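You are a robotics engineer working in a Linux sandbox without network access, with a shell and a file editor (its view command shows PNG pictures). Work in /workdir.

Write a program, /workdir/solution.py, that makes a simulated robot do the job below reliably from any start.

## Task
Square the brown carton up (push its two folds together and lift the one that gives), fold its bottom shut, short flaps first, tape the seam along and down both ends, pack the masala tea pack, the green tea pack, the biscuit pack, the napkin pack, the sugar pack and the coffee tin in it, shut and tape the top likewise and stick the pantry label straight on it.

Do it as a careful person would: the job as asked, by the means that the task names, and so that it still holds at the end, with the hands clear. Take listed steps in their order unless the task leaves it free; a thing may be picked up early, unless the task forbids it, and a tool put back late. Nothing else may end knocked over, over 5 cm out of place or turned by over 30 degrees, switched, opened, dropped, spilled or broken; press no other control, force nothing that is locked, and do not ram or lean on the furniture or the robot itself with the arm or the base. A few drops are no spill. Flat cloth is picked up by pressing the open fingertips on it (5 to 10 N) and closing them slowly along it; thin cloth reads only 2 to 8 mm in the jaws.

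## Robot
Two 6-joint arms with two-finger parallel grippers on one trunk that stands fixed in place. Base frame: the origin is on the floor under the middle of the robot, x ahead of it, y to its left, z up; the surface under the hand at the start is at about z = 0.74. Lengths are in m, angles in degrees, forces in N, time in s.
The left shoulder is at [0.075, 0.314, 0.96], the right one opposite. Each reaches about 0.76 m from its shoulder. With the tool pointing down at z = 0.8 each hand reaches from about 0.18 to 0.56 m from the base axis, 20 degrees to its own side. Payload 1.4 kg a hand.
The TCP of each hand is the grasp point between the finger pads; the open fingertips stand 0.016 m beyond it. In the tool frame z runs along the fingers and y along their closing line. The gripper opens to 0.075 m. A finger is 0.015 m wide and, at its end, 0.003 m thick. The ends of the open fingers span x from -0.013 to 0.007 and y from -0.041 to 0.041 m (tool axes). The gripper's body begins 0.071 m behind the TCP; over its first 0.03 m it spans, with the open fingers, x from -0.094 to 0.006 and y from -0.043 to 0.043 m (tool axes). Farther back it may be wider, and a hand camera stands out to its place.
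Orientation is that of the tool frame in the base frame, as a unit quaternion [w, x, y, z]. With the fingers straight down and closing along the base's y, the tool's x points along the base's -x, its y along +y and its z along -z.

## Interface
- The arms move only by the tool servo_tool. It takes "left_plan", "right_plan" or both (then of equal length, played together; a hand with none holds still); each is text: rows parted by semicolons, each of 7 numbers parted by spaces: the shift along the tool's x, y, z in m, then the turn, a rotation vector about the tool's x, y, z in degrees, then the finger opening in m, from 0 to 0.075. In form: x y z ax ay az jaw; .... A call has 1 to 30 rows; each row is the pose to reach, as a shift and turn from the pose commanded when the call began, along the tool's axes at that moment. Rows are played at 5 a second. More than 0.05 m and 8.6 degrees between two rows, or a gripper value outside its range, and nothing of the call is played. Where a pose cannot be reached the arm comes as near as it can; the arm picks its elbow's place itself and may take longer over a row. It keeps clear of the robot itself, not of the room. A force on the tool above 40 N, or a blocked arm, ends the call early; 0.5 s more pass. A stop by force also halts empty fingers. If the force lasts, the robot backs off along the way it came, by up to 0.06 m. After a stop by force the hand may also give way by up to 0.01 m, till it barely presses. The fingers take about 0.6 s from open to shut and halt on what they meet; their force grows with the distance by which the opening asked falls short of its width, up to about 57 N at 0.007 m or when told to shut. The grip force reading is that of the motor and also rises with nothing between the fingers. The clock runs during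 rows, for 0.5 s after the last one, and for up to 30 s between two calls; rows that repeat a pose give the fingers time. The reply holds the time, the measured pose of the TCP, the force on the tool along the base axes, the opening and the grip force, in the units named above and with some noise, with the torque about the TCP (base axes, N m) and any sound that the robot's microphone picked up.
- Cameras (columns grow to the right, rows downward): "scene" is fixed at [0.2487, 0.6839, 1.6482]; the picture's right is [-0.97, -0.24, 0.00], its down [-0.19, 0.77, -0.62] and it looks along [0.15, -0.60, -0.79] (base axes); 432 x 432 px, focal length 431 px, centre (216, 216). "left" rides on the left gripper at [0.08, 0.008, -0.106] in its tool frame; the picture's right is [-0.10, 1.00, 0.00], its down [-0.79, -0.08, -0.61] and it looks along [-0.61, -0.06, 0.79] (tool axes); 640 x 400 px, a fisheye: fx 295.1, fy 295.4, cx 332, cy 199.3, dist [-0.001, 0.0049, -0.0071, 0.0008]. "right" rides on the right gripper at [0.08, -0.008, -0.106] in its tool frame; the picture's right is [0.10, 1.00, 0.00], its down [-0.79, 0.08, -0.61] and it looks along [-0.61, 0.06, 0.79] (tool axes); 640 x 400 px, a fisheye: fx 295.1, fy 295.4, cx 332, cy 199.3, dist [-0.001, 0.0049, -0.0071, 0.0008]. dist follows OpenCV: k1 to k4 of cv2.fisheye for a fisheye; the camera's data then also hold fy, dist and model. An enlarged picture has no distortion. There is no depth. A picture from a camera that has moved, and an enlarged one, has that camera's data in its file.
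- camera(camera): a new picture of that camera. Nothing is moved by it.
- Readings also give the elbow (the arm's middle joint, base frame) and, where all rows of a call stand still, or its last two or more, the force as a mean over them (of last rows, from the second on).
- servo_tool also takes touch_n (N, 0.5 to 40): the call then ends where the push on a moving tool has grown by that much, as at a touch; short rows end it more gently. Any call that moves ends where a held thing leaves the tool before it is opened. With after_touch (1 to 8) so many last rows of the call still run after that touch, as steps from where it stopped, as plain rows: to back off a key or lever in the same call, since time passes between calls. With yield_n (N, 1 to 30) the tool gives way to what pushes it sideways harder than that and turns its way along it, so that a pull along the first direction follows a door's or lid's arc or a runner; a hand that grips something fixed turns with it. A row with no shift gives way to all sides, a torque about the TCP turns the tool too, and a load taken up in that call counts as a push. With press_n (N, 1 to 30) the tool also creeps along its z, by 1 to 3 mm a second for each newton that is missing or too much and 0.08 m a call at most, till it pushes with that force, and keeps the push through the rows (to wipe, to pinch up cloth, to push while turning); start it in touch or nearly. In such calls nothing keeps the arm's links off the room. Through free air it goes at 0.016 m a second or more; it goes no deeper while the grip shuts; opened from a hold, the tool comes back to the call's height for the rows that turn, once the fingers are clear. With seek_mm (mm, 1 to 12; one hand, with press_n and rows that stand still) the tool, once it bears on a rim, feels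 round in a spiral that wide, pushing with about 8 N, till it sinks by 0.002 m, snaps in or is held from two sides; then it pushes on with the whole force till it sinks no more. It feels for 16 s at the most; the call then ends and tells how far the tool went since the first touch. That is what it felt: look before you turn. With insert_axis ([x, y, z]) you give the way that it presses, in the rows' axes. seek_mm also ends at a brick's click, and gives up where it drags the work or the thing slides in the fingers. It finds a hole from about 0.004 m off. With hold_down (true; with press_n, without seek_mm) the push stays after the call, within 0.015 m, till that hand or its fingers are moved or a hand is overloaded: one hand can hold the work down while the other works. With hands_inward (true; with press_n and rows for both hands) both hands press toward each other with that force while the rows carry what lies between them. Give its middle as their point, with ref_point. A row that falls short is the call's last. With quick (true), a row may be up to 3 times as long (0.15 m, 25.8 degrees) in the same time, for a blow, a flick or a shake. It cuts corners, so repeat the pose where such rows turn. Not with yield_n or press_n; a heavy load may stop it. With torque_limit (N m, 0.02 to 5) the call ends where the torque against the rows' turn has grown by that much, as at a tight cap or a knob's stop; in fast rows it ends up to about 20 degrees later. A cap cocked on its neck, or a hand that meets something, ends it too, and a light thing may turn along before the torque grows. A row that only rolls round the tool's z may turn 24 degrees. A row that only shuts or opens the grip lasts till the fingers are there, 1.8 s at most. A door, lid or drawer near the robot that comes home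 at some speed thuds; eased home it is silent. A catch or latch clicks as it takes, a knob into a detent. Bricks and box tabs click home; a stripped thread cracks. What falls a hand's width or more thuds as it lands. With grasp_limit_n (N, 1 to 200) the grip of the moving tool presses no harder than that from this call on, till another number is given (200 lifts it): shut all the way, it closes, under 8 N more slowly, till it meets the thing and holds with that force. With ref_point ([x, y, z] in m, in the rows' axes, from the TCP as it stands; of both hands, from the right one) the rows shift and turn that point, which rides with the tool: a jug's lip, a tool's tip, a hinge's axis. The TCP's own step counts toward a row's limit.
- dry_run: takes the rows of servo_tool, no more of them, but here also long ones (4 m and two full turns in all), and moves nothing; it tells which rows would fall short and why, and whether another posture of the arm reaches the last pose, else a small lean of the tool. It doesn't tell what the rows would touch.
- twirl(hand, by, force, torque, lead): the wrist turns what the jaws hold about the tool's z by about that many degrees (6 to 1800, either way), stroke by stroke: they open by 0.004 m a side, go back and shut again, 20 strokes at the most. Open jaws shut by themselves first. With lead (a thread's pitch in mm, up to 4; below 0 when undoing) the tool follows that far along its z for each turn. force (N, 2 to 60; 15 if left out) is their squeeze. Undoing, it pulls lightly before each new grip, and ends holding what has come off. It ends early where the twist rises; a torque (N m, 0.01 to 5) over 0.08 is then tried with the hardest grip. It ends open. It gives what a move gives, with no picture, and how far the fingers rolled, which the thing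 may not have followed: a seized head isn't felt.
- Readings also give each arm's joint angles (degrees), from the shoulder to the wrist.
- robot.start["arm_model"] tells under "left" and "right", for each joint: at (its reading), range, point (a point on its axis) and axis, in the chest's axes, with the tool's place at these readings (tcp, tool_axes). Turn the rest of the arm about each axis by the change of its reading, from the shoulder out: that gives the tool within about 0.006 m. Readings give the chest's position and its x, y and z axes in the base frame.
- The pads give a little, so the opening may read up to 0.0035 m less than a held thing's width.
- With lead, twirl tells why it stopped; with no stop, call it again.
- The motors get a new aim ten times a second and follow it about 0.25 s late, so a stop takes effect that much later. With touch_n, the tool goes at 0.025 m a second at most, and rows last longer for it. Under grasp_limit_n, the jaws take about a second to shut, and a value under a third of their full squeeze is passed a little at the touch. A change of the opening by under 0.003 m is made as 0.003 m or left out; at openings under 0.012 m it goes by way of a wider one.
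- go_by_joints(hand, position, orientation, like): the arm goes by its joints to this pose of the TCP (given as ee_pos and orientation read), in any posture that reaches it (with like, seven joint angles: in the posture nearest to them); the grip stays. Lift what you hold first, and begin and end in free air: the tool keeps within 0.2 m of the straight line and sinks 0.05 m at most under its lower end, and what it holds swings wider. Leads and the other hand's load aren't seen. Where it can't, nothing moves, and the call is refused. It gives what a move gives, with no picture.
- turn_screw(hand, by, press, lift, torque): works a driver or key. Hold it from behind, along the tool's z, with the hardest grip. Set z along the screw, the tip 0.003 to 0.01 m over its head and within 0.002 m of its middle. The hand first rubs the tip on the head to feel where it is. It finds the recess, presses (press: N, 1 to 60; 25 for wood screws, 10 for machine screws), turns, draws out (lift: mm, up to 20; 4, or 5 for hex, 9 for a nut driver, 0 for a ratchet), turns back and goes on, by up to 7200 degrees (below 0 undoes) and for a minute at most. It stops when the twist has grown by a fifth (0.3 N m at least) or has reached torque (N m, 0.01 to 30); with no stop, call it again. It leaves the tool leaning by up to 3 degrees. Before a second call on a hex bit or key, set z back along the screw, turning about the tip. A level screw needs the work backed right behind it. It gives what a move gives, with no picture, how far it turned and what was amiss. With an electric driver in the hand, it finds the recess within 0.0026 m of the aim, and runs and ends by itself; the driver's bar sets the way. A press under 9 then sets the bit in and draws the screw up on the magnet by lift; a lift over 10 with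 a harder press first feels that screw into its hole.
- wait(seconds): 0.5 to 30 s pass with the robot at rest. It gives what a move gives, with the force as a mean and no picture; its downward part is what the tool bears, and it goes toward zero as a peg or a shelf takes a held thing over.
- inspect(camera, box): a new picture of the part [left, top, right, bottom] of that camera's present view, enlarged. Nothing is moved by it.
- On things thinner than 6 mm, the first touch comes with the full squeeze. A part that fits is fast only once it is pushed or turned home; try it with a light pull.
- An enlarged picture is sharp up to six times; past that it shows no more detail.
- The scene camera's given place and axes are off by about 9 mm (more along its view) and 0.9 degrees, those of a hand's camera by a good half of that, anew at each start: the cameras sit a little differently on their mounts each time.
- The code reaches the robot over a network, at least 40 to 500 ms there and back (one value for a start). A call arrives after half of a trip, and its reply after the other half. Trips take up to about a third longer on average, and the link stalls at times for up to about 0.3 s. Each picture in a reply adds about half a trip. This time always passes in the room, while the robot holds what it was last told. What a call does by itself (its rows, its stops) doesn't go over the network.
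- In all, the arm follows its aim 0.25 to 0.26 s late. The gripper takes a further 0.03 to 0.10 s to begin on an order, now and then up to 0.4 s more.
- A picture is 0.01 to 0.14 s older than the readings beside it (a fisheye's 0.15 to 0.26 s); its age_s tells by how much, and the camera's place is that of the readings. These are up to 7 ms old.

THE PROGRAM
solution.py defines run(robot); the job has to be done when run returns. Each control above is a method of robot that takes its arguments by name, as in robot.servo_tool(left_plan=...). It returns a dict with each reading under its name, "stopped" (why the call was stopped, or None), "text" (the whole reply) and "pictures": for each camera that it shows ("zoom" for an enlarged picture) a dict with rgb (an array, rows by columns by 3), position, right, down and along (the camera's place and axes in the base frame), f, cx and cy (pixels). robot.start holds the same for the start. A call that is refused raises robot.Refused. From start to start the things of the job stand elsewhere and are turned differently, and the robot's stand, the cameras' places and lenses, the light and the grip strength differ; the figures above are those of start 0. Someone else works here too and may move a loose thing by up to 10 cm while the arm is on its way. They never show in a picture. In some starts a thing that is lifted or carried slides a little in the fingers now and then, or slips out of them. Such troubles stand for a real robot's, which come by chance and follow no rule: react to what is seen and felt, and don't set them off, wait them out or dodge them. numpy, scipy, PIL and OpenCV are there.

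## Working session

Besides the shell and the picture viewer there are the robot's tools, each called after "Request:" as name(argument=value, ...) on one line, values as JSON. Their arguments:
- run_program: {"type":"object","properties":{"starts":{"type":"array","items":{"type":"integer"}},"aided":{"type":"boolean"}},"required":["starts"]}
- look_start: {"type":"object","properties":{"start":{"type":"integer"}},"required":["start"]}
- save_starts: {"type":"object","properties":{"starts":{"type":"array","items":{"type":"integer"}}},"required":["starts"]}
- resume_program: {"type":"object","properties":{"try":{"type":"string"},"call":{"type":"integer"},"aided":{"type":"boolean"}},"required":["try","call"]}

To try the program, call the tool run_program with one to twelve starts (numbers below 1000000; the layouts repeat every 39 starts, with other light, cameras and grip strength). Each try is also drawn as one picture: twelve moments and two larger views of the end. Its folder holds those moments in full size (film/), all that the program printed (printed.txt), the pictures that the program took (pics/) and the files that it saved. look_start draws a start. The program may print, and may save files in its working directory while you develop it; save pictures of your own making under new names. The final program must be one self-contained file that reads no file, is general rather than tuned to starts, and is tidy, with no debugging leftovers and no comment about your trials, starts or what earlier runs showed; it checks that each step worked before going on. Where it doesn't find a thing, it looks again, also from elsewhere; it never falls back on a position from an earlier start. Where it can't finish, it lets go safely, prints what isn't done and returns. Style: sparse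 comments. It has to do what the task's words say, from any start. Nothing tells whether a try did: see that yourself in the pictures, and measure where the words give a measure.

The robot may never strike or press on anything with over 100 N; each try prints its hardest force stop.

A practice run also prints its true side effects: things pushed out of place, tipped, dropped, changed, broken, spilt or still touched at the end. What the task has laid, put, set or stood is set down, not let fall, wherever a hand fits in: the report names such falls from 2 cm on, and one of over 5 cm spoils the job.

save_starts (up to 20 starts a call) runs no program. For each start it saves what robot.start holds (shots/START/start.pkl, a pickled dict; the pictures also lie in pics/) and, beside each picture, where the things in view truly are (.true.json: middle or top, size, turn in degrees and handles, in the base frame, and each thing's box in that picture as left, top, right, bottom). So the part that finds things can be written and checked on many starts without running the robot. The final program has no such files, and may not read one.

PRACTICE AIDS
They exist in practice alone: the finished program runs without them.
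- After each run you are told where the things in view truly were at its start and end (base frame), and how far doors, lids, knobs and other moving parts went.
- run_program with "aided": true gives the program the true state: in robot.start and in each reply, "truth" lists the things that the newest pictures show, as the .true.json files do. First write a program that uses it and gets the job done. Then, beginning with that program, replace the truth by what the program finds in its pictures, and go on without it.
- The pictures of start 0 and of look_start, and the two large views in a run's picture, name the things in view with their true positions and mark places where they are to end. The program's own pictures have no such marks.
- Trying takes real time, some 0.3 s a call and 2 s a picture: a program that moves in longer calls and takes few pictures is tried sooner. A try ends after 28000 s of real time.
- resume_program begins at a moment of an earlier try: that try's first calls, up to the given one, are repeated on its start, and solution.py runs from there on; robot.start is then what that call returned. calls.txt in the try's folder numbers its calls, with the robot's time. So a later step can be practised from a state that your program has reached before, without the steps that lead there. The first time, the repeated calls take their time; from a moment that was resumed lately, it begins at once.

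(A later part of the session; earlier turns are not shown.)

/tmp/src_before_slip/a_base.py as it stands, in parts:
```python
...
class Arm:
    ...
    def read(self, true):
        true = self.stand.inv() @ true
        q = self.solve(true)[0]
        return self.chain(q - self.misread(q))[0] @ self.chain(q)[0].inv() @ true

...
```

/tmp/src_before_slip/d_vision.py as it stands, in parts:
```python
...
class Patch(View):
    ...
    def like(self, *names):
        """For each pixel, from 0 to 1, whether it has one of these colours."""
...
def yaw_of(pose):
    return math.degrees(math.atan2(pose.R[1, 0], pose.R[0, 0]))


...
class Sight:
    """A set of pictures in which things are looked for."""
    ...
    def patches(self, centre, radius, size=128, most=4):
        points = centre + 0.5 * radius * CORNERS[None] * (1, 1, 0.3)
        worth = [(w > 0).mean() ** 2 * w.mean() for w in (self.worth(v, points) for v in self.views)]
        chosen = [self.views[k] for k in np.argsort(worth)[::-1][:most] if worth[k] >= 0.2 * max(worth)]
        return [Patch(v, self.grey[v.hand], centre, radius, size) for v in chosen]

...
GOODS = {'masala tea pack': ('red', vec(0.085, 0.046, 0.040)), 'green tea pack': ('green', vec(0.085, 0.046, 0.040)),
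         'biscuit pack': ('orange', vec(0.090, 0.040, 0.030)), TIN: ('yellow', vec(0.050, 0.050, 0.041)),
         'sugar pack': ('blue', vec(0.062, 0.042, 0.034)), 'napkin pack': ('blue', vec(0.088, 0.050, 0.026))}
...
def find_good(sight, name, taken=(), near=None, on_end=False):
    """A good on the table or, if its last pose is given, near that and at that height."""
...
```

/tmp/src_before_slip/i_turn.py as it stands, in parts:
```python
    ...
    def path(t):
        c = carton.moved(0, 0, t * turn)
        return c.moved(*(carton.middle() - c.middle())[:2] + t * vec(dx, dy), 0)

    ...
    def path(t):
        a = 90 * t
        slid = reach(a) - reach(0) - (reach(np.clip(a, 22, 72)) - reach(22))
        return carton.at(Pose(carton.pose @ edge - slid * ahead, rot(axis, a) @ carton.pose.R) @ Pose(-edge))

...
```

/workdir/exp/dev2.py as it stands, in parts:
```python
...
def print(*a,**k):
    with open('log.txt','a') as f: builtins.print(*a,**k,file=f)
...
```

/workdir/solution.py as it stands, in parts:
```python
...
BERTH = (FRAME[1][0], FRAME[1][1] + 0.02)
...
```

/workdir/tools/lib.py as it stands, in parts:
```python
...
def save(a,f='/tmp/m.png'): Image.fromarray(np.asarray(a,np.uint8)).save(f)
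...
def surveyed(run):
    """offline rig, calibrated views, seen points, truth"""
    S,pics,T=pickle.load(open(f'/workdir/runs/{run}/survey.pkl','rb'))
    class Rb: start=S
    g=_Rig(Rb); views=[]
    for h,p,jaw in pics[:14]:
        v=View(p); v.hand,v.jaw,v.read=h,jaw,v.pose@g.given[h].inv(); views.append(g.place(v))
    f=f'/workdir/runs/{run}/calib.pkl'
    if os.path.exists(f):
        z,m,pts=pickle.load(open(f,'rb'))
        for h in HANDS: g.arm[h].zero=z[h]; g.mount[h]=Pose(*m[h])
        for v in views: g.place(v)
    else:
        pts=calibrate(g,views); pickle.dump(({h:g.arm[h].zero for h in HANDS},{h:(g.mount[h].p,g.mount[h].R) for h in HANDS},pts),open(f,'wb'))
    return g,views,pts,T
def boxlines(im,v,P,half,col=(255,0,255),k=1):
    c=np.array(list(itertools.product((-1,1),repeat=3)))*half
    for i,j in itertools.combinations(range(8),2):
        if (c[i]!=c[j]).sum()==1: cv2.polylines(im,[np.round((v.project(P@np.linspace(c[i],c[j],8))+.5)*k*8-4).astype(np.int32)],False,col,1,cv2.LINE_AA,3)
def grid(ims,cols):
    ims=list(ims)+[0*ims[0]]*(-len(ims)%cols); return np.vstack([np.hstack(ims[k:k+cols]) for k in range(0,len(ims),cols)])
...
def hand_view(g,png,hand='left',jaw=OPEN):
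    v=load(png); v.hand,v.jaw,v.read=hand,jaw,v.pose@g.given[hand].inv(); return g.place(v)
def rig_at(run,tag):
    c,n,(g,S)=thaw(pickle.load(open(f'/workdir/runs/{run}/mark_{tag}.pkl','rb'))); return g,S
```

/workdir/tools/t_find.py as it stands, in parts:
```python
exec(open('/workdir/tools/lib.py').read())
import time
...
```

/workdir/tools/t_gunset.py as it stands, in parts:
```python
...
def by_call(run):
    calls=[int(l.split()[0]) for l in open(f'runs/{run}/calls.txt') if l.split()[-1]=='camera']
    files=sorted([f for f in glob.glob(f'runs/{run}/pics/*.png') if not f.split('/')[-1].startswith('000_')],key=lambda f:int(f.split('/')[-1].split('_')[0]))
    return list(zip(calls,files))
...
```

```bash
cd /workdir; for r in runs/123_start*; do echo "== $r"; grep -h "^STOP\|Trying again\|BLOCKED\|look_for\|search_gun\|plan_recovery\|^tips\|^taped\|^stuck\|stow cof\| False " $r/log.txt | cut -c1-250; done
```

```text
== runs/123_start405
taped 1.0 1.0
tips left -5 [ 28.93696428   0.         -28.93696428] [0.0, 0.0, 0.0] x[-0.82, 0.28, -0.5] z[0.15, -0.73, -0.66]
taped 1.0 1.0
tips left -8 (-30, 0, 0) [0.0, 0.0, 0.0] x[-0.98, -0.06, 0.17] z[-0.09, -0.65, -0.75]
t1525 c707 stow cof True mas in[57, -82] h-1 yaw-1 tilt0 | gre in[-62, -83] h-1 yaw1 tilt0 | bis in[-3, -79] h-1 yaw-1 tilt0 | nap in[53, 34] h-1 yaw11 tilt4 | sug in[-62, 21] h-2 yaw-4 tilt4 | cof in[-2, 12] h-4 yaw29 tilt0 
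taped 1.0 1.0
tips right -12 [ 22.09889476   0.         -22.09889476] [0.0, 0.0, 0.0] x[-0.81, 0.3, 0.5] z[-0.14, 0.74, -0.66]
tips left -6 [ 22.45883629   0.         -22.45883629] [0.0, 0.0, 0.0] x[-0.69, -0.34, 0.64] z[-0.15, -0.79, -0.59]
taped 1.0 1.0
stuck [0.4057, -0.0327, 0.8448] x[-0.07, 1.0, 0.0] z[0.0, 0.0, 1.0] [0.4037, -0.0329, 0.8448] x[-0.09, 1.0, 0.0] z[0.0, 0.0, 1.0] 0.8233112
== runs/123_start427
t229 c141 see_good gre False err [5, -4] -1.5 
t229 c141 pick gre left (0, 0.0, 0) False w 0.075 inhand [43, 40, 93] believed None 
taped 1.0 1.0
taped 1.0 1.0
tips left -8 (-30, 0, 0) [0.0, 0.0, 0.0] x[-0.98, -0.06, 0.17] z[-0.09, -0.65, -0.75]
t1497 c658 pick nap left (-1, 0.026, 0) False w 0.0748 inhand [32, -22, 78] believed None 
t1658 c746 see_good cof False err [-19, -1] -0.0 
t1658 c746 pick cof left (30, 0.0, 0) False w 0.075 inhand [54, 13, 70] believed None 
t1662 c748 see_good cof False err [7, -15] -0.0 
t1662 c748 pick cof left (30, 0.0, 0) False w 0.075 inhand [13, -4, 72] believed None 
t1663 c750 pick cof left (40, 0.0, 0) False w 0.075 inhand [33, 16, 57] believed None 
t1695 c767 pick cof left (-2, 0, 0) False w 0.075 inhand [-8, 19, 89] believed None 
t1707 c776 pick cof left (-2, 0, 0) False w 0.075 inhand [-14, 8, 78] believed None 
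t1744 c796 stow cof True mas in[64, -77] h-1 yaw2 tilt0 | gre in[-59, -84] h-1 yaw3 tilt0 | bis in[3, -77] h-1 yaw1 tilt0 | nap in[59, 30] h-2 yaw1 tilt4 | sug in[-61, 20] h-2 yaw1 tilt4 | cof in[0, 15] h-4 yaw49 tilt0 
taped 1.0 1.0
tips right -3 [ 24.34304839   0.         -24.34304839] [0.0, 0.0, 0.0] x[-0.7, 0.31, 0.64] z[-0.19, 0.79, -0.59]
tips left -10 [ 18.6673137   0.        -18.6673137] [0.0, 0.0, 0.0] x[-0.68, -0.35, 0.64] z[-0.14, -0.8, -0.59]
taped 1.0 1.0
stuck [0.4022, -0.034, 0.8448] x[-0.08, 1.0, 0.0] z[0.0, 0.0, 1.0] [0.402, -0.0311, 0.8448] x[-0.08, 1.0, 0.0] z[0.0, 0.0, 1.0] 0.86027396
== runs/123_start429
t334 c220 undisturbed False 
taped 1.0 1.0
tips left -4 [ 28.76709047   0.         -28.76709047] [0.0, 0.0, 0.0] x[-0.82, 0.29, -0.5] z[0.15, -0.73, -0.66]
taped 1.0 1.0
tips left -8 (-30, 0, 0) [0.0, 0.0, 0.0] x[-0.98, -0.02, 0.17] z[-0.12, -0.65, -0.75]
tips right -8 (-30, 0, 0) [0.0, 0.0, 0.0] x[-1.0, -0.02, 0.0] z[-0.01, 0.64, -0.77]
t1501 c758 stow cof True mas in[59, -81] h-1 yaw-3 tilt0 | gre in[-62, -83] h-1 yaw-0 tilt0 | bis in[1, -79] h-1 yaw1 tilt0 | nap unseen | sug in[-61, 20] h-2 yaw-0 tilt4 | cof in[-3, 9] h-4 yaw12 tilt0 
STOP c853 ['fold_long', 'fold_pair', 'press_flaps'] stopped in row 2 (right hand): the arm was blocked (hand on something outside); the commanded pose is now the measured one [[43, -1, 132, 14, 61, -41], [23, 10, 118, 17, 59, -65]]
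STOP c885 ['tape_end', 'tape_once', 'travel'] stopped in row 13 (right hand): the held thing left the tool; the commanded pose is now the measured one [[-38, 15, 116, 23, 57, 77]]
t1851 c898 search_gun A mid [0.48, -0.465, 0.769] 71 q0.86 truth [0.475, -0.468, 0.769] yaw 71.0 tilt 0 handle [0.46, -0.562, 0.769] 
t1851 c898 plan_recovery A -> [0.485, -0.406] 37 tip 0 grip -0.115 aside 0 
taped 1.0 1.0
tips right -10 [ 19.79690338   0.         -19.79690338] [0.0, 0.0, 0.0] x[-0.8, 0.34, 0.5] z[-0.1, 0.74, -0.66]
taped 1.0 1.0
stuck [0.399, -0.0366, 0.8448] x[-0.03, 1.0, 0.0] z[0.0, 0.0, 1.0] [0.3969, -0.0334, 0.8448] x[-0.07, 1.0, 0.0] z[0.0, 0.0, 1.0] 0.8045615
== runs/123_start430
t254 c164 pick cof left (20, 0.0, 0) False w 0.0747 inhand [3, -8, 72] believed None 
t305 c196 pick sug right (-10, 0.0, 0) False w 0.075 inhand [-12, -11, 95] believed None 
t311 c198 pick sug right (20, 0.0, 0) False w 0.075 inhand [8, 10, 70] believed None 
t317 c200 pick sug right (-10, 0.0, 0) False w 0.075 inhand [-14, -10, 89] believed None 
t323 c202 pick sug right (20, 0.0, 0) False w 0.075 inhand [14, 9, 92] believed None 
t329 c204 pick sug right (-10, 0.0, 0) False w 0.075 inhand [-21, -6, 89] believed None 
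t334 c206 pick sug right (20, 0.0, 0) False w 0.075 inhand [10, 12, 89] believed None 
t340 c208 pick sug right (-10, 0.0, 0) False w 0.075 inhand [-13, -10, 92] believed None 
t346 c210 pick sug right (20, 0.0, 0) False w 0.075 inhand [8, 9, 73] believed None 
t352 c212 pick sug right (-10, 0.0, 0) False w 0.075 inhand [-12, -9, 92] believed None 
t358 c214 pick sug right (20, 0.0, 0) False w 0.075 inhand [13, 11, 90] believed None 
t364 c216 pick sug right (-10, 0.0, 0) False w 0.075 inhand [-18, -6, 91] believed None 
t369 c218 pick sug right (20, 0.0, 0) False w 0.075 inhand [11, 13, 88] believed None 
t375 c220 pick sug right (-10, 0.0, 0) False w 0.075 inhand [-13, -11, 90] believed None 
t381 c222 pick sug right (20, 0.0, 0) False w 0.075 inhand [15, 10, 90] believed None 
t387 c224 pick sug right (-10, 0.0, 0) False w 0.075 inhand [-12, -12, 90] believed None 
t392 c226 pick sug right (20, 0.0, 0) False w 0.075 inhand [15, 9, 95] believed None 
t398 c228 pick sug right (-10, 0.0, 0) False w 0.075 inhand [-12, -12, 90] believed None 
STOP c318 ['see_carton', 'overview', 'travel'] left hand out of reach, : row 10 (row 10: the arm would meet the robot's body; short by 0.004 m and 1.0 degrees) [[-24, -35, 131, 81, 30, -18]]
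taped 1.0 1.0
taped 1.0 1.0
t1704 c815 stow cof True mas in[60, -79] h-1 yaw0 tilt0 | gre in[-54, -80] h-1 yaw5 tilt0 | bis in[1, -80] h-1 yaw1 tilt0 | nap in[60, 36] h-1 yaw1 tilt4 | sug in[-57, 19] h-2 yaw2 tilt4 | cof in[0, 15] h-4 yaw-4 tilt0 
taped 1.0 1.0
taped 1.0 1.0
stuck [0.4689, -0.0336, 0.8448] x[-0.09, 1.0, 0.0] z[0.0, 0.0, 1.0] [0.4679, -0.032, 0.8448] x[-0.12, 0.99, 0.0] z[0.0, 0.0, 1.0] 0.81423557
== runs/123_start431
STOP c184 ['w', 'put', 'travel'] stopped in row 6 (left hand): the held thing left the tool; the commanded pose is now the measured one [[28, 46, 82, 18, 87, 4]]
look_for biscuit pack 0.9520576 0.83281136
taped 1.0 1.0
tips left -7 [ 23.82933521   0.         -23.82933521] [0.0, 0.0, 0.0] x[-0.82, 0.27, -0.5] z[0.16, -0.73, -0.66]
STOP c512 ['tape_end', 'tape_once', 'put_gun'] stopped in row 5 (right hand): the held thing left the tool; the commanded pose is now the measured one [[-63, 27, 122, 22, 70, 109]]
taped 1.0 1.0
tips left -8 (-30, 0, 0) [0.0, 0.0, 0.0] x[-0.98, -0.06, 0.17] z[-0.09, -0.65, -0.75]
t1564 c756 stow cof True mas in[64, -78] h-1 yaw1 tilt0 | gre in[-56, -85] h-1 yaw7 tilt0 | bis in[4, -78] h-1 yaw1 tilt0 | nap in[59, 39] h-1 yaw2 tilt4 | sug unseen | cof in[3, 16] h-4 yaw36 tilt0 
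t1858 c864 grasp_gun False w 0.0743 gun [0.378, -0.531, 0.769] 2 err [-3, -1] -0.2 
taped 1.0 1.0
tips right -12 [ 22.31091321   0.         -22.31091321] [0.0, 0.0, 0.0] x[-0.81, 0.3, 0.5] z[-0.14, 0.74, -0.66]
tips left -5 [ 22.47139264   0.         -22.47139264] [0.0, 0.0, 0.0] x[-0.69, -0.34, 0.64] z[-0.15, -0.79, -0.59]
taped 1.0 1.0
stuck [0.4016, -0.0345, 0.8448] x[-0.07, 1.0, 0.0] z[0.0, 0.0, 1.0] [0.4017, -0.0327, 0.8448] x[-0.07, 1.0, 0.0] z[0.0, 0.0, 1.0] 0.7463283
== runs/123_start432
t221 c143 pick nap left (0, 0.0, 0) False w 0.0749 inhand [-6, -14, 81] believed None 
t227 c149 pick nap left (0, 0.0, 0) False w 0.0749 inhand [-3, -20, 79] believed None 
t291 c178 pick bis left (30, 0.0, 12) False w 0.0747 inhand [18, -14, 68] believed None 
t383 c223 undisturbed False 
t387 c225 see_good nap False err [-5, 29] -89.0 
t387 c225 pick nap left (0, 0.0, 0) False w 0.0747 inhand [-9, 1, 95] believed None 
t390 c227 see_good nap False err [-4, 2] 1.1 
t390 c227 pick nap left (0, 0.0, 0) False w 0.0747 inhand [20, -16, 92] believed None 
t399 c233 pick nap left (0, 0.0, 0) False w 0.0747 inhand [-6, -14, 80] believed None 
STOP c418 ['tape_end', 'tape_once', 'travel'] stopped in row 9 (right hand): the held thing left the tool; the commanded pose is now the measured one [[-30, -1, 108, 25, 49, 32]]
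t875 c431 search_gun C mid [0.476, -0.384, 0.789] 81 q0.87 truth [0.468, -0.389, 0.789] yaw 82.0 tilt 90 handle [0.456, -0.481, 0.772] 
t875 c431 plan_recovery C -> [0.398, -0.337] 61 tip 42.0 grip -0.115 aside 0 
t911 c448 search_gun A mid [0.437, -0.389, 0.769] 28 q0.93 truth [0.436, -0.392, 0.769] yaw 28.0 tilt 0 handle [0.362, -0.451, 0.769] 
t911 c448 plan_recovery A -> [0.488, -0.368] 53 tip 0 grip -0.115 aside 0 
taped 1.0 1.0
tips left -4 [ 29.01907301   0.         -29.01907301] [0.0, 0.0, 0.0] x[-0.82, 0.28, -0.5] z[0.15, -0.73, -0.66]
taped 1.0 1.0
tips left -8 (-30, 0, 0) [0.0, 0.0, 0.0] x[-0.98, -0.06, 0.17] z[-0.09, -0.65, -0.75]
t1600 c771 pick nap left (0, 0.0, 0) False w 0.0749 inhand [-13, -8, 74] believed None 
t1792 c874 stow cof True mas in[60, -81] h-1 yaw-2 tilt0 | gre in[-60, -82] h-1 yaw3 tilt0 | bis in[0, -78] h-1 yaw-2 tilt0 | nap in[56, 36] h-1 yaw5 tilt4 | sug in[-62, 18] h-2 yaw1 tilt4 | cof in[0, 23] h-2 yaw79 tilt5 
taped 1.0 1.0
tips right -11 [ 21.72401847   0.         -21.72401847] [0.0, 0.0, 0.0] x[-0.81, 0.31, 0.5] z[-0.13, 0.74, -0.66]
taped 1.0 1.0
stuck [0.402, -0.0354, 0.8448] x[-0.08, 1.0, 0.0] z[0.0, 0.0, 1.0] [0.399, -0.0387, 0.8448] x[-0.06, 1.0, 0.0] z[0.0, 0.0, 1.0] 0.84276944
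== runs/123_start433
t326 c195 see_good mas False err [-10, 4] 7.0 
taped 1.0 1.0
taped 1.0 1.0
t1463 c689 pick bis left (20, 0.0, 12) False w 0.0677 inhand [17, -14, 70] believed None 
t1729 c835 stow cof True mas in[61, -82] h-1 yaw-1 tilt0 | gre in[-62, -82] h-1 yaw1 tilt0 | bis in[0, -79] h-1 yaw-1 tilt0 | nap in[60, 28] h-2 yaw-1 tilt4 | sug in[-59, 15] h-2 yaw0 tilt4 | cof in[0, 16] h-4 yaw-18 tilt1 
taped 1.0 1.0
taped 1.0 1.0
stuck [0.4485, -0.0377, 0.8448] x[-0.05, 1.0, 0.0] z[0.0, 0.0, 1.0] [0.4556, -0.0435, 0.8448] x[-0.03, 1.0, 0.0] z[0.0, 0.0, 1.0] 0.84437335
== runs/123_start434
taped 1.0 1.0
taped 1.0 1.0
tips left -7 (-48, 0, 0) [0.0, 0.0, 0.0] x[-0.94, -0.06, 0.34] z[-0.19, -0.73, -0.65]
t1692 c725 stow cof True mas in[58, -77] h-1 yaw0 tilt0 | gre in[-61, -75] h-1 yaw2 tilt0 | bis in[-2, -80] h-1 yaw0 tilt0 | nap in[50, 47] h-1 yaw15 tilt0 | sug in[-60, 23] h-2 yaw0 tilt4 | cof in[-1, 13] h-4 yaw10 tilt0 
taped 1.0 1.0
tips right -13 [ 22.34906136   0.         -22.34906136] [0.0, 0.0, 0.0] x[-0.81, 0.3, 0.5] z[-0.14, 0.74, -0.66]
taped 1.0 1.0
stuck [0.4009, -0.0342, 0.8448] x[-0.06, 1.0, 0.0] z[0.0, 0.0, 1.0] [0.4029, -0.0346, 0.8448] x[-0.07, 1.0, 0.0] z[0.0, 0.0, 1.0] 0.89962614
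```

```bash
cd /workdir
p(){ awk -v a=$2 -v b=$3 '$1>=a && $1<=b' runs/123_start$1/trace.txt | cut -c1-75; echo; }; p 432 137 156; p 432 228 240; p 432 765 778; p 427 652 665; p 427 761 785; p 430 158 170; p 433 683 696; grep "see_good\|pick\|drag" runs/123_start430/log.txt | sed -n 8,24p | cut -c1-120;  grep "see_good nap\|pick nap" runs/123_start432/log.txt | cut -c1-120
```

```text
138 t214 rest>travel r[310,-461,1011]F[0,1,0]w75 M [0.361, -0.032, 0.747] r
139 t216 pick>travel l[399,253,846]F[-5,1,0]w75 M [0.361, -0.032, 0.747] rv
141 t218 carry>pick l[405,265,803]F[1,0,1]w75 M [0.361, -0.032, 0.746] rv [
142 t219 carry>pick l[404,264,780]F[0,1,5]w75 M [0.361, -0.032, 0.747] rv [
143 t221 carry>pick l[402,264,834]F[3,0,-1]w75 M [0.361, -0.032, 0.746] rv 
144 t222 pick>travel l[402,264,843]F[-2,0,-2]w75 M [0.361, -0.032, 0.746] r
146 t223 carry>pick l[404,269,804]F[0,0,0]w75 M [0.361, -0.032, 0.746] rv [
147 t224 pick>settle l[401,269,801]F[0,1,0]w75 M [0.361, -0.032, 0.746] rv 
148 t225 carry>pick l[402,269,779]F[-1,1,7]w75 M [0.361, -0.032, 0.747] rv 
149 t227 carry>pick l[401,269,832]F[-2,0,-2]w75 M [0.361, -0.032, 0.746] rv
150 t229 pick>travel l[288,232,849]F[-1,1,-2]w75 M [0.361, -0.032, 0.747] r
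152 t231 carry>pick l[282,233,806]F[0,0,0]w70 M [0.361, -0.032, 0.747] rv [
153 t233 carry>pick l[283,232,771]F[1,0,1]w70 M [0.361, -0.032, 0.747] rv [
154 t236 carry>pick l[282,234,770]F[1,0,0]w42 M [0.361, -0.032, 0.747] rv [
155 t238 carry>pick l[282,234,826]F[-1,0,-2]w42 M [0.361, -0.032, 0.747] rv
156 t243 put>travel l[281,251,828]F[3,-1,-2]w42 M [0.361, -0.032, 0.747] rv

228 t393 pick>travel l[399,254,847]F[1,0,0]w75 M [0.361, -0.032, 0.747] rv 
230 t395 carry>pick l[404,265,805]F[0,0,1]w75 M [0.361, -0.032, 0.746] rv [
231 t396 pick>settle l[402,265,801]F[-1,1,0]w75 M [0.361, -0.032, 0.747] rv
232 t397 carry>pick l[404,265,778]F[-4,0,7]w75 M [0.361, -0.032, 0.747] rv 
233 t399 carry>pick l[401,264,833]F[0,0,-2]w75 M [0.361, -0.032, 0.746] rv 
234 t400 pick>travel l[397,266,843]F[5,-1,-1]w75 M [0.361, -0.032, 0.746] r
236 t402 carry>pick l[392,261,802]F[0,0,1]w75 M [0.361, -0.032, 0.747] rv [
237 t403 pick>settle l[391,261,799]F[0,1,0]w75 M [0.361, -0.032, 0.747] rv 
238 t404 carry>pick l[392,261,764]F[0,0,1]w75 M [0.361, -0.032, 0.747] rv [
239 t407 carry>pick l[391,260,762]F[1,0,1]w44 M [0.361, -0.032, 0.747] rv [
240 t409 carry>pick l[388,261,818]F[-1,0,-3]w44 M [0.361, -0.032, 0.747] rv

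765 t1590 overview>travel l[201,194,1024]F[1,-1,0]w75 M [0.329, 0.003, 0.79
766 t1593 overview>travel r[254,-97,1050]F[0,0,-2]w75 M [0.329, 0.003, 0.79
769 t1596 rest>travel r[310,-459,1012]F[1,-1,0]w75 M [0.329, 0.003, 0.793] 
770 t1600 pick>travel l[527,370,827]F[-8,-1,-1]w75 M [0.329, 0.003, 0.791] 
772 t1601 pick>travel l[528,381,842]F[4,0,0]w75 M [0.329, 0.003, 0.791] rv 
774 t1603 carry>pick l[529,374,804]F[0,0,2]w75 M [0.329, 0.003, 0.791] rv [
775 t1604 pick>settle l[528,369,798]F[2,0,1]w75 M [0.329, 0.003, 0.791] rv 
776 t1605 carry>pick l[529,371,764]F[1,0,2]w75 M [0.329, 0.003, 0.791] rv [
777 t1609 carry>pick l[528,369,761]F[1,0,0]w44 M [0.329, 0.003, 0.791] rv [
778 t1610 carry>pick l[525,367,815]F[-6,0,-2]w44 M [0.329, 0.003, 0.791] rv

652 t1487 overview>travel r[329,-50,1017]F[-5,-2,-2]w75 M [0.329, 0.01, 0.7
655 t1491 rest>travel r[310,-459,1009]F[3,-1,2]w75 M [0.329, 0.01, 0.793] r
656 t1496 pick>travel l[568,223,825]F[-6,2,0]w75 M [0.328, 0.01, 0.793] rv 
657 t1497 pick>travel l[581,214,832]F[5,0,0]w75 M [0.328, 0.01, 0.793] rv [
659 t1499 pick>travel l[594,238,846]F[7,-1,0]w75 M [0.328, 0.01, 0.793] rv 
660 t1500 pick>travel l[578,246,839]F[2,0,-2]w75 M [0.328, 0.01, 0.793] rv 
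662 t1502 carry>pick l[578,248,805]F[-8,1,0]w75 M [0.328, 0.01, 0.793] rv [
663 t1503 pick>settle l[578,248,799]F[-3,0,0]w75 M [0.328, 0.01, 0.793] rv 
664 t1504 carry>pick l[581,247,768]F[-2,0,2]w75 M [0.328, 0.01, 0.793] rv [
665 t1509 carry>pick l[580,249,766]F[0,-1,2]w45 M [0.328, 0.01, 0.793] rv [

761 t1687 put>settle l[524,98,783]F[7,-6,-2]w48 M [0.329, 0.01, 0.793] rv [
762 t1688 carry>put l[527,98,775]F[0,-2,1]w48 M [0.329, 0.01, 0.793] rv [12
763 t1690 put>let_go l[527,98,774]F[-1,1,0]w66 M [0.329, 0.01, 0.793] rv [1
764 t1691 carry>put l[524,97,818]F[-6,5,-1]w66 M [0.329, 0.01, 0.793] rv [1
765 t1694 pick>travel l[524,106,822]F[5,-1,-2]w75 M [0.329, 0.01, 0.793] rv
766 t1695 pick>travel l[540,106,850]F[4,-1,0]w75 M [0.329, 0.01, 0.793] rv 
768 t1697 pick>travel l[557,101,872]F[-4,1,-1]w75 M [0.329, 0.01, 0.793] rv
769 t1699 pick>travel l[546,104,857]F[1,0,1]w75 M [0.329, 0.01, 0.793] rv [
771 t1701 pack_good>pick l[538,108,808]F[0,0,-1]w75 M [0.329, 0.01, 0.793] 
772 t1702 pick>settle l[547,103,808]F[-2,0,-1]w75 M [0.329, 0.01, 0.793] rv
773 t1703 pick>settle l[547,103,808]F[3,-1,0]w75 M [0.329, 0.01, 0.793] rv 
774 t1704 pick>settle l[547,103,814]F[2,1,0]w75 M [0.329, 0.01, 0.793] rv [
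775 t1705 pack_good>pick l[549,102,787]F[2,0,1]w75 M [0.329, 0.01, 0.793] r
776 t1707 pack_good>pick l[542,106,838]F[4,-1,0]w75 M [0.329, 0.01, 0.793] 
777 t1708 pick>travel l[544,106,851]F[5,-1,0]w75 M [0.329, 0.01, 0.793] rv 
779 t1710 pack_good>pick l[539,108,809]F[-8,2,0]w75 M [0.329, 0.01, 0.793] 
780 t1711 pick>settle l[549,105,816]F[-2,0,1]w75 M [0.329, 0.01, 0.793] rv 
781 t1712 pick>settle l[540,106,803]F[3,-1,-1]w75 M [0.329, 0.01, 0.793] rv
782 t1713 pick>settle l[547,104,815]F[-4,1,0]w75 M [0.329, 0.01, 0.793] rv 
783 t1714 pack_good>pick l[546,105,783]F[1,-1,1]w75 M [0.329, 0.01, 0.793] 
784 t1715 pick>settle l[545,105,778]F[2,-1,0]w75 M [0.329, 0.01, 0.793] rv 
785 t1719 pack_good>pick l[543,106,774]F[-2,1,-1]w48 M [0.329, 0.01, 0.793]

158 t240 draw_along>touch l[680,39,792]F[0,0,1]w0 M [0.401, -0.053, 0.747] 
159 t245 drag>draw_along l[579,90,792]F[5,-2,2]w0 M [0.401, -0.053, 0.747] 
160 t247 drag>draw_along l[576,92,837]F[1,0,-1]w75 M [0.401, -0.053, 0.747]
162 t253 pick>travel l[573,89,842]F[6,-3,2]w75 M [0.401, -0.053, 0.747] rv 
163 t254 pick>travel l[565,88,829]F[-9,4,0]w75 M [0.401, -0.053, 0.747] rv 
165 t255 pick>travel l[565,84,823]F[-4,1,-1]w75 M [0.401, -0.053, 0.747] rv
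166 t256 pick>travel l[571,83,832]F[-4,2,-1]w75 M [0.401, -0.053, 0.747] rv
168 t258 carry>pick l[570,87,810]F[-6,2,0]w75 M [0.401, -0.053, 0.747] rv [
169 t259 carry>pick l[572,86,783]F[1,0,1]w75 M [0.401, -0.053, 0.747] rv [0
170 t260 pick>settle l[567,89,768]F[-2,0,0]w75 M [0.401, -0.053, 0.747] rv 

684 t1457 carry>pick l[618,244,803]F[8,-1,-1]w68 M [0.377, 0.004, 0.793] rv
685 t1458 pick>settle l[609,247,791]F[4,-1,0]w68 M [0.377, 0.004, 0.793] rv
686 t1459 pick>settle l[611,247,796]F[0,-1,0]w68 M [0.377, 0.004, 0.793] rv
687 t1460 pick>settle l[615,247,803]F[-5,-1,-1]w68 M [0.377, 0.004, 0.793] 
688 t1461 carry>pick l[616,248,774]F[-3,0,0]w68 M [0.377, 0.004, 0.793] rv 
689 t1463 carry>pick l[615,246,828]F[0,0,-1]w68 M [0.377, 0.004, 0.793] rv 
690 t1464 pick>travel l[616,247,846]F[-4,2,0]w75 M [0.377, 0.004, 0.793] rv
692 t1466 carry>pick l[617,243,806]F[7,-1,1]w69 M [0.377, 0.004, 0.793] rv 
693 t1467 pick>settle l[612,246,795]F[7,-1,0]w69 M [0.377, 0.004, 0.793] rv
694 t1468 pick>settle l[612,246,795]F[-2,0,0]w69 M [0.377, 0.004, 0.793] rv
695 t1468 pick>settle l[614,245,799]F[-1,0,0]w69 M [0.377, 0.004, 0.793] rv
696 t1470 carry>pick l[616,245,770]F[0,1,0]w69 M [0.377, 0.004, 0.793] rv [

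t256 c167 see_good cof True err [-11, 3] 0.0 
t266 c173 pick cof left (20, 0.0, 0) True w 0.0483 inhand [-10, 3, 20] believed [-1, 0, 16] 
t285 c184 see_good sug True err [-13, -1] -2.6 
t299 c194 see_good sug True err [-12, -2] -1.1 
t299 c194 drag sug right err [-13, 0] -0.2 
t305 c196 see_good sug True err [-12, -3] 4.3 
t305 c196 pick sug right (-10, 0.0, 0) False w 0.075 inhand [-12, -11, 95] believed None 
t311 c198 see_good sug True err [-10, -1] -0.5 
t311 c198 pick sug right (20, 0.0, 0) False w 0.075 inhand [8, 10, 70] believed None 
t317 c200 see_good sug True err [-14, -2] 5.9 
t317 c200 pick sug right (-10, 0.0, 0) False w 0.075 inhand [-14, -10, 89] believed None 
t323 c202 see_good sug True err [-1, -5] -1.4 
t323 c202 pick sug right (20, 0.0, 0) False w 0.075 inhand [14, 9, 92] believed None 
t329 c204 see_good sug True err [-14, -3] 10.4 
t329 c204 pick sug right (-10, 0.0, 0) False w 0.075 inhand [-21, -6, 89] believed None 
t334 c206 see_good sug True err [-11, -2] 0.4 
t334 c206 pick sug right (20, 0.0, 0) False w 0.075 inhand [10, 12, 89] believed None 
t216 c140 see_good nap True err [-1, 16] 19.3 
t221 c143 pick nap left (0, 0.0, 0) False w 0.0749 inhand [-6, -14, 81] believed None 
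t222 c145 see_good nap True err [-1, 21] 33.5 
t227 c149 pick nap left (0, 0.0, 0) False w 0.0749 inhand [-3, -20, 79] believed None 
t387 c225 see_good nap False err [-5, 29] -89.0 
t387 c225 pick nap left (0, 0.0, 0) False w 0.0747 inhand [-9, 1, 95] believed None 
t390 c227 see_good nap False err [-4, 2] 1.1 
t390 c227 pick nap left (0, 0.0, 0) False w 0.0747 inhand [20, -16, 92] believed None 
t393 c229 see_good nap True err [0, 16] 21.4 
t399 c233 pick nap left (0, 0.0, 0) False w 0.0747 inhand [-6, -14, 80] believed None 
t400 c235 see_good nap True err [-6, 8] 0.8 
t409 c240 pick nap left (20, 0.0, 0) True w 0.0439 inhand [-13, -2, 16] believed [-4, 0, 12] 
t1600 c771 see_good nap True err [-4, 21] 23.3 
t1600 c771 pick nap left (0, 0.0, 0) False w 0.0749 inhand [-13, -8, 74] believed None 
t1601 c773 see_good nap True err [-6, 7] 0.6 
t1610 c778 pick nap left (10, 0.0, 0) True w 0.0437 inhand [-10, -5, 9] believed [-5, 0, 9] 
t1621 c785 see_good nap True err [-5, 4] -0.5 
t1630 c792 pick nap left (-1, 0.026, 0) True w 0.0437 inhand [27, -6, 10] believed [22, 0, 9] 
```

```bash
cd /workdir && sed -n '1,/^GOODS/p' src/d_vision.py; sed -n '/^def find_good/,/^def find_gun/p' src/d_vision.py
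```

```text
# Colours are (log red/green, log blue/green) against the table's grey: two ends of a range and its width.
TINTS = {'grey': ((0.03, -0.04), (-0.04, 0.06), 0.07), 'card': ((0.2, -0.27), (0.32, -0.47), 0.08),
         'red': ((0.35, -0.14), (1.3, -0.12), 0.17), 'green': ((-0.2, -0.25), (-0.7, -0.55), 0.11),
         'orange': ((0.42, -0.58), (0.58, -1.2), 0.09), 'yellow': ((0.18, -0.62), (0.26, -1.4), 0.08),
         'blue': ((-0.16, 0.22), (-0.6, 0.55), 0.1)}
CORNERS = np.array(list(itertools.product((-1, 1), repeat=3)), float)
TABLETOP = np.stack(np.meshgrid(np.arange(0.14, 0.92, 0.005), np.arange(-0.76, 0.56, 0.005), [0.0], indexing='ij'), -1)[:, :, 0]


def table_colour(views):
    """The median colour of the bare table in these pictures."""
    points = TABLETOP[24:100:2, 50:230:2] + TABLE * Z
    colours = np.vstack([v.sample(points)[v.sample(points, v.free.astype(np.uint8)) > 0] for v in views]).astype(float)
    return np.median(colours[np.ptp(colours, axis=1) < 0.3 * colours.max(1)], axis=0)


class Patch(View):
    """Part of a hand's picture, sorted by colour: round a point without distortion, or on given points."""

    def __init__(self, view, grey, centre=None, radius=None, size=128, points=None):
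        if points is None:
            d = centre - view.pose.p
            R, spread = frame(d, x=view.pose.R[:, 0]), min(radius / math.sqrt(max(d @ d - radius ** 2, 1e-6)), 2.0)
            super().__init__(dict(rgb=view.rgb, position=view.pose.p, along=R[:, 2], right=R[:, 0], f=size / 2 / spread, cx=size / 2, cy=size / 2))
            points = view.pose.p + self.rays(np.stack(np.indices((size, size))[::-1], -1))
        self.rgb = view.sample(points, cv2.GaussianBlur(view.rgb, (0, 0), 0.6))
        self.free = view.sample(points, view.free.astype(np.float32)) > 0.99
        logs = np.log((self.rgb + 6.0) / (grey + 6.0))
        self.tint = logs[..., ::2] - logs[..., 1:2]
        self.light = logs[..., 1]
        self.dark = np.clip((-0.75 - logs.max(2)) / 0.2 + 0.5, 0, 1)
        plain = self.free & (self.like('grey') > 0.5) & (self.dark < 0.5)
        self.light = self.light - (np.clip(np.median(self.light[plain]), -0.3, 0.2) if plain.sum() > 200 else 0)
        self.white = np.clip((self.light - 0.13) / 0.14, 0, 1) * (np.linalg.norm(self.tint, axis=2) < 0.3)
        self.cream = self.white * np.clip((self.tint[..., 0] - self.tint[..., 1] - 0.035) / 0.03, 0, 1) * np.clip((0.42 - self.light) / 0.1, 0, 1)
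        self.table = self.like('grey') * (1 - self.white) * np.clip((self.light + 0.6) / 0.3, 0, 1)

    def like(self, *names):
        """For each pixel, from 0 to 1, whether it has one of these colours."""
        total = 0
        for name in names:
            a, b, width = map(np.array, TINTS[name])
            t = np.clip((self.tint - a) @ (b - a) / ((b - a) @ (b - a)), 0, 1)
            total = np.maximum(total, np.clip(1.5 - np.linalg.norm(self.tint - a - t[..., None] * (b - a), axis=2) / width, 0, 1))
        return total

    def cover(self, parts, screen=None):
        """The pixels of these convex parts, but for those behind a flat screen that faces the camera."""
        mask = np.zeros(self.free.shape, np.uint8)
        hides = screen is not None and cross(screen[1] - screen[0], screen[2] - screen[0]) @ (self.pose.p - screen[0]) > 0
        for part, value in [(part, 1) for part in parts] + [(screen, 0)] * int(hides):
            cv2.fillConvexPoly(mask, cv2.convexHull(np.clip(self.project(part) * 16, -1e5, 1e5).astype(np.int32)), value, shift=4)
        return mask


def climb(score, x, step, finest=0.05):
    """Pattern search for the highest score."""
    x, step, best, size = np.array(x, float), np.array(step, float), score(x), 1.0
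    random = np.random.default_rng(0)
    while size > finest:
        before = best
        for d in np.vstack([np.eye(len(x)), random.normal(size=(len(x), len(x))) * 0.6]) * step * size:
            for sign in (1, -1):
                moved = False
                while (s := score(x + sign * d)) > best:
                    x, best, moved = x + sign * d, s, True
                if moved:
                    break
        size *= 0.5 if best <= before + 1e-4 * abs(before) else 0.9
    return x, best


class Fit:
    """Moves a shape of convex parts till it covers the most evidence (+1 for the thing, -1 against it, 0 unknown).
    With a doubt, only the first part minds evidence against it that is stronger than that."""

    def __init__(self, patches, evidence, shape, starts, step, prior=None, doubt=None, screen=lambda x: None):
        maps = [(evidence(p) * p.free).astype(np.float32) for p in patches]
        area = sum(p.cover(shape(starts[0])).sum() for p in patches) + 1.0
        layers = [(p, m, None) for p, m in zip(patches, maps)]
        if doubt:
            layers = [layer for p, m, _ in layers for layer in ((p, np.maximum(m, -doubt), None), (p, np.minimum(m + doubt, 0), 1))]

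        def score(x):
            parts = shape(x)
            return sum(np.vdot(p.cover(parts[:n], screen(x)), m) for p, m, n in layers) / area - (prior(x) if prior else 0)

        def mean(pairs):
            return sum(np.vdot(c, m) for c, m in pairs) / (sum(np.vdot(c, np.abs(m)) for c, m in pairs) + 30)

        starts = sorted(starts, key=score, reverse=True)[:3]
        rough = max((climb(score, x, step, 0.4) for x in starts), key=lambda r: r[1])[0]
        self.x = climb(score, rough, np.array(step) / 2, 0.07)[0]
        parts, hidden = shape(self.x), screen(self.x)
        rings = [cv2.dilate(c, np.ones((9, 9), np.uint8)) - cv2.dilate(c, np.ones((3, 3), np.uint8)) for c in (p.cover(parts, hidden) for p in patches)]
        self.inside = mean([(p.cover(parts[:n], hidden), m) for p, m, n in layers])
        self.quality = (self.inside - mean(list(zip(rings, maps)))) / 2


def flat(x, z):
    return Pose([x[0], x[1], z], rot(Z, x[2]))


def yaw_of(pose):
    return math.degrees(math.atan2(pose.R[1, 0], pose.R[0, 0]))


def box_of(pose, part):
    return pose @ Pose((part.max(0) + part.min(0)) / 2), np.ptp(part, axis=0) / 2


def drum(radius, low, high, centre=(0, 0)):
    return np.array([(centre[0] + radius * cosd(a), centre[1] + radius * sind(a), z) for a in range(0, 360, 20) for z in (low, high)])


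def block(low, high):
    return (vec(*low) + high) / 2 + CORNERS * (vec(*high) - low) / 2


class Sight:
    """A set of pictures in which things are looked for."""

    def __init__(self, rig, views):
        self.views, self.grey = views, rig.grey
        self.levels = {}

    def blank(self, parts):
        """Leaves out of the pictures what these convex shapes hide."""
        for view, part in itertools.product(self.views, parts):
            hull = cv2.convexHull(view.project(np.linspace(part[:, None], part[None], 5).reshape(-1, 3)).astype(np.int32))
            view.free = cv2.fillConvexPoly(view.free.astype(np.uint8), hull, 0) > 0

    def worth(self, view, points):
        d = view.pose.p - points
        far = np.linalg.norm(d, axis=-1)
        return view.sample(points, view.free.astype(np.float32)) * np.clip(d[..., 2] / far, 0.05, 1) / np.maximum(far, 0.25)

    def patches(self, centre, radius, size=128, most=4):
        points = centre + 0.5 * radius * CORNERS[None] * (1, 1, 0.3)
        worth = [(w > 0).mean() ** 2 * w.mean() for w in (self.worth(v, points) for v in self.views)]
        chosen = [self.views[k] for k in np.argsort(worth)[::-1][:most] if worth[k] >= 0.2 * max(worth)]
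        return [Patch(v, self.grey[v.hand], centre, radius, size) for v in chosen]

    def plan(self, z, measure):
        """A map of the table at this height with the mean, over the pictures, of what the measure gives."""
        if z not in self.levels:
            points = TABLETOP + z * Z
            self.levels[z] = [(Patch(v, self.grey[v.hand], points=points), self.worth(v, points) ** 2) for v in self.views]
        return sum(measure(p) * w for p, w in self.levels[z]) / (sum(w for _, w in self.levels[z]) + 0.3)


def peaks(plan, width, count=3, least=0.3):
    """The places of the strongest blobs of about this size."""
    plan = cv2.GaussianBlur(plan, (0, 0), width / 0.005) - 0.8 * cv2.GaussianBlur(plan, (0, 0), 2.5 * width / 0.005)
    found = []
    for _ in range(count):
        at = TABLETOP.reshape(-1, 3)[plan.argmax()]
        if found and plan.max() < least * found[0][1]:
            break
        found.append((at[:2], plan.max()))
        plan = plan * (np.linalg.norm(TABLETOP - at, axis=2) > 3 * width)
    return [at for at, _ in found]


def outside(boxes, margin=0.0):
    """The cells of the table's map that lie under none of these boxes."""
    taken = np.zeros(TABLETOP.shape[:2], np.uint8)
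    for pose, half in boxes:
        cells = (pose @ (CORNERS * (half + margin)) - TABLETOP[0, 0])[:, 1::-1] / 0.005
        cv2.fillConvexPoly(taken, cv2.convexHull(np.round(cells * 8).astype(np.int32)), 1, shift=3)
    return taken == 0


def search(sight, evidence, shape, places, yaws, z, radius, size=128, step=0.01, doubt=None, screen=None, spread=(0,)):
    """The best fit of a shape that rests on the table, from any of these places and turns."""
    fits = [Fit(sight.patches(vec(*at[:2], z), radius, size), evidence, lambda x: [flat(x, z) @ part for part in shape],
                [vec(*at[:2], 0) + x for x in itertools.product(spread, spread, yaws)], (step, step, 10), None, doubt,
                lambda x: None if screen is None else flat(x, z) @ screen) for at in places]
    best = max(fits, key=lambda f: f.quality)
    return flat(best.x, z), best.quality


TIN = 'coffee tin'
GOODS = {'masala tea pack': ('red', vec(0.085, 0.046, 0.040)), 'green tea pack': ('green', vec(0.085, 0.046, 0.040)),
def find_good(sight, name, taken=(), near=None, on_end=False):
    """A good on the table or, if its last pose is given, near that and at that height."""
    colour, size = GOODS[name][0], np.roll(GOODS[name][1], -on_end)
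    pale = name not in (TIN, 'biscuit pack')
    z = TABLE + size[2] / 2 if near is None else near.p[2]
    body = drum(size[0] / 2, -size[2] / 2, size[2] / 2) if name == TIN else CORNERS * size / 2

    def evidence(p):
        own = np.maximum(p.like(colour), pale * (p.white - p.cream))
        return cv2.morphologyEx(own - p.table - p.cream - p.like('card') * (0.3 if colour == 'red' else 1), cv2.MORPH_CLOSE, np.ones((5, 5)))

    def fit(at, yaws=range(0, 180, 20), detail=(0.085, 96, 0.008)):
        pose, quality = search(sight, evidence, [body[1::2], body], [at], yaws, z, *detail, 0.1)
        if colour == 'blue':
            white = sum(np.vdot(p.cover([pose @ body[1::2]]) * p.free, p.white - p.like('blue')) for p in sight.patches(pose.p, 0.085, 64))
            quality *= 1 if (white > 0) == (name == 'napkin pack') else 0.75
        return pose, quality

    if near is not None and (found := fit(near.p, yaw_of(near) + vec(-30, -15, 0, 15, 30), (0.08, 128, 0.006)))[1] > 0.78:
        return found
    plan = sight.plan(round(z, 2) + 0.01, lambda p: p.like(colour)) * outside(taken, 0.008)
    if name == 'napkin pack':
        plan = sight.plan(round(z, 2) + 0.01, lambda p: p.white - p.cream) * np.minimum(cv2.GaussianBlur(plan, (0, 0), 4), 0.05) * outside(taken, 0.015)
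    plan = plan * (1 if near is None else np.linalg.norm(TABLETOP[..., :2] - near.p[:2], axis=2) < 0.15)
    for places in (peaks(plan, 0.015), peaks(plan, 0.015, 8, 0.1)):
        found = max(map(fit, places), key=lambda f: f[1])
        if found[1] > 0.6:
            break
    return found


def gun_colours(p):
    return p.like('red', 'orange') - p.table - 0.4 * p.like('card')


def grounded(place, R):
    """The gun with these axes, touching the table, with its roll over this place."""
    return Pose([*place[:2], TABLE - (np.vstack(GUN + [GUN_HEAD]) @ R[2]).min()], R)


def find_gun(sight, taken=(), near=None, fallen=False):
```

```bash
cd /workdir && cat > /tmp/t.py <<'EOF'
exec(open('/workdir/tools/lib.py').read())
run='123_start432'; R=f'/workdir/runs/{run}/'
g,S=rig_at(run,'stock')
C=[l.split() for l in open(R+'calls.txt')]
cams=[c for c in C if c[-1] in('camera','inspect')]
P=sorted(glob.glob(R+'pics/*.png'),key=lambda f:int(os.path.basename(f).split('_')[0])); P=[p for p in P if not os.path.basename(p).startswith('000')]
pic={int(c[0]):p for c,p in zip(cams,P)}
ims=[]; n='napkin pack'
for c in (140,145,229,235):
    v=hand_view(g,pic[c]); s=Sight(g,[v]); pose,q=find_good(s,n,[],S.goods[n]); print(c,pose,yaw_of(pose),q,S.goods[n],yaw_of(S.goods[n]))
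    p=s.patches(S.goods[n].p,.08,240)[0]; im=np.ascontiguousarray(p.rgb.astype(np.uint8)); boxlines(im,p,pose,GOODS[n][1]/2)
    own=np.maximum(p.like('blue'),p.white-p.cream); e=(own-p.table-p.cream-p.like('card'))*p.free
    ims+=[im,np.dstack([127+127*np.clip(e,-1,1)]*3),np.dstack([np.clip(127+200*p.light,0,255)]*3)]
save(grid(ims,6))
EOF
python3 /tmp/t.py
```

```text
140 [0.4061, 0.2648, 0.753] x[0.99, -0.12, 0.0] z[0.0, 0.0, 1.0] -6.663707051432858 0.82307816 [0.4021, 0.2522, 0.753] x[-0.89, 0.45, 0.0] z[0.0, 0.0, 1.0] 153.46283693022835
145 [0.4002, 0.2552, 0.753] x[-0.9, 0.43, 0.0] z[0.0, 0.0, 1.0] 154.64344779956423 0.7926475 [0.4021, 0.2522, 0.753] x[-0.89, 0.45, 0.0] z[0.0, 0.0, 1.0] 153.46283693022835
229 [0.4058, 0.2651, 0.753] x[-1.0, 0.08, 0.0] z[0.0, 0.0, 1.0] 175.41856511059288 0.85740256 [0.4021, 0.2522, 0.753] x[-0.89, 0.45, 0.0] z[0.0, 0.0, 1.0] 153.46283693022835
235 [0.3986, 0.2572, 0.753] x[-0.91, 0.43, 0.0] z[0.0, 0.0, 1.0] 154.84865456794773 0.82157403 [0.4021, 0.2522, 0.753] x[-0.89, 0.45, 0.0] z[0.0, 0.0, 1.0] 153.46283693022835
```

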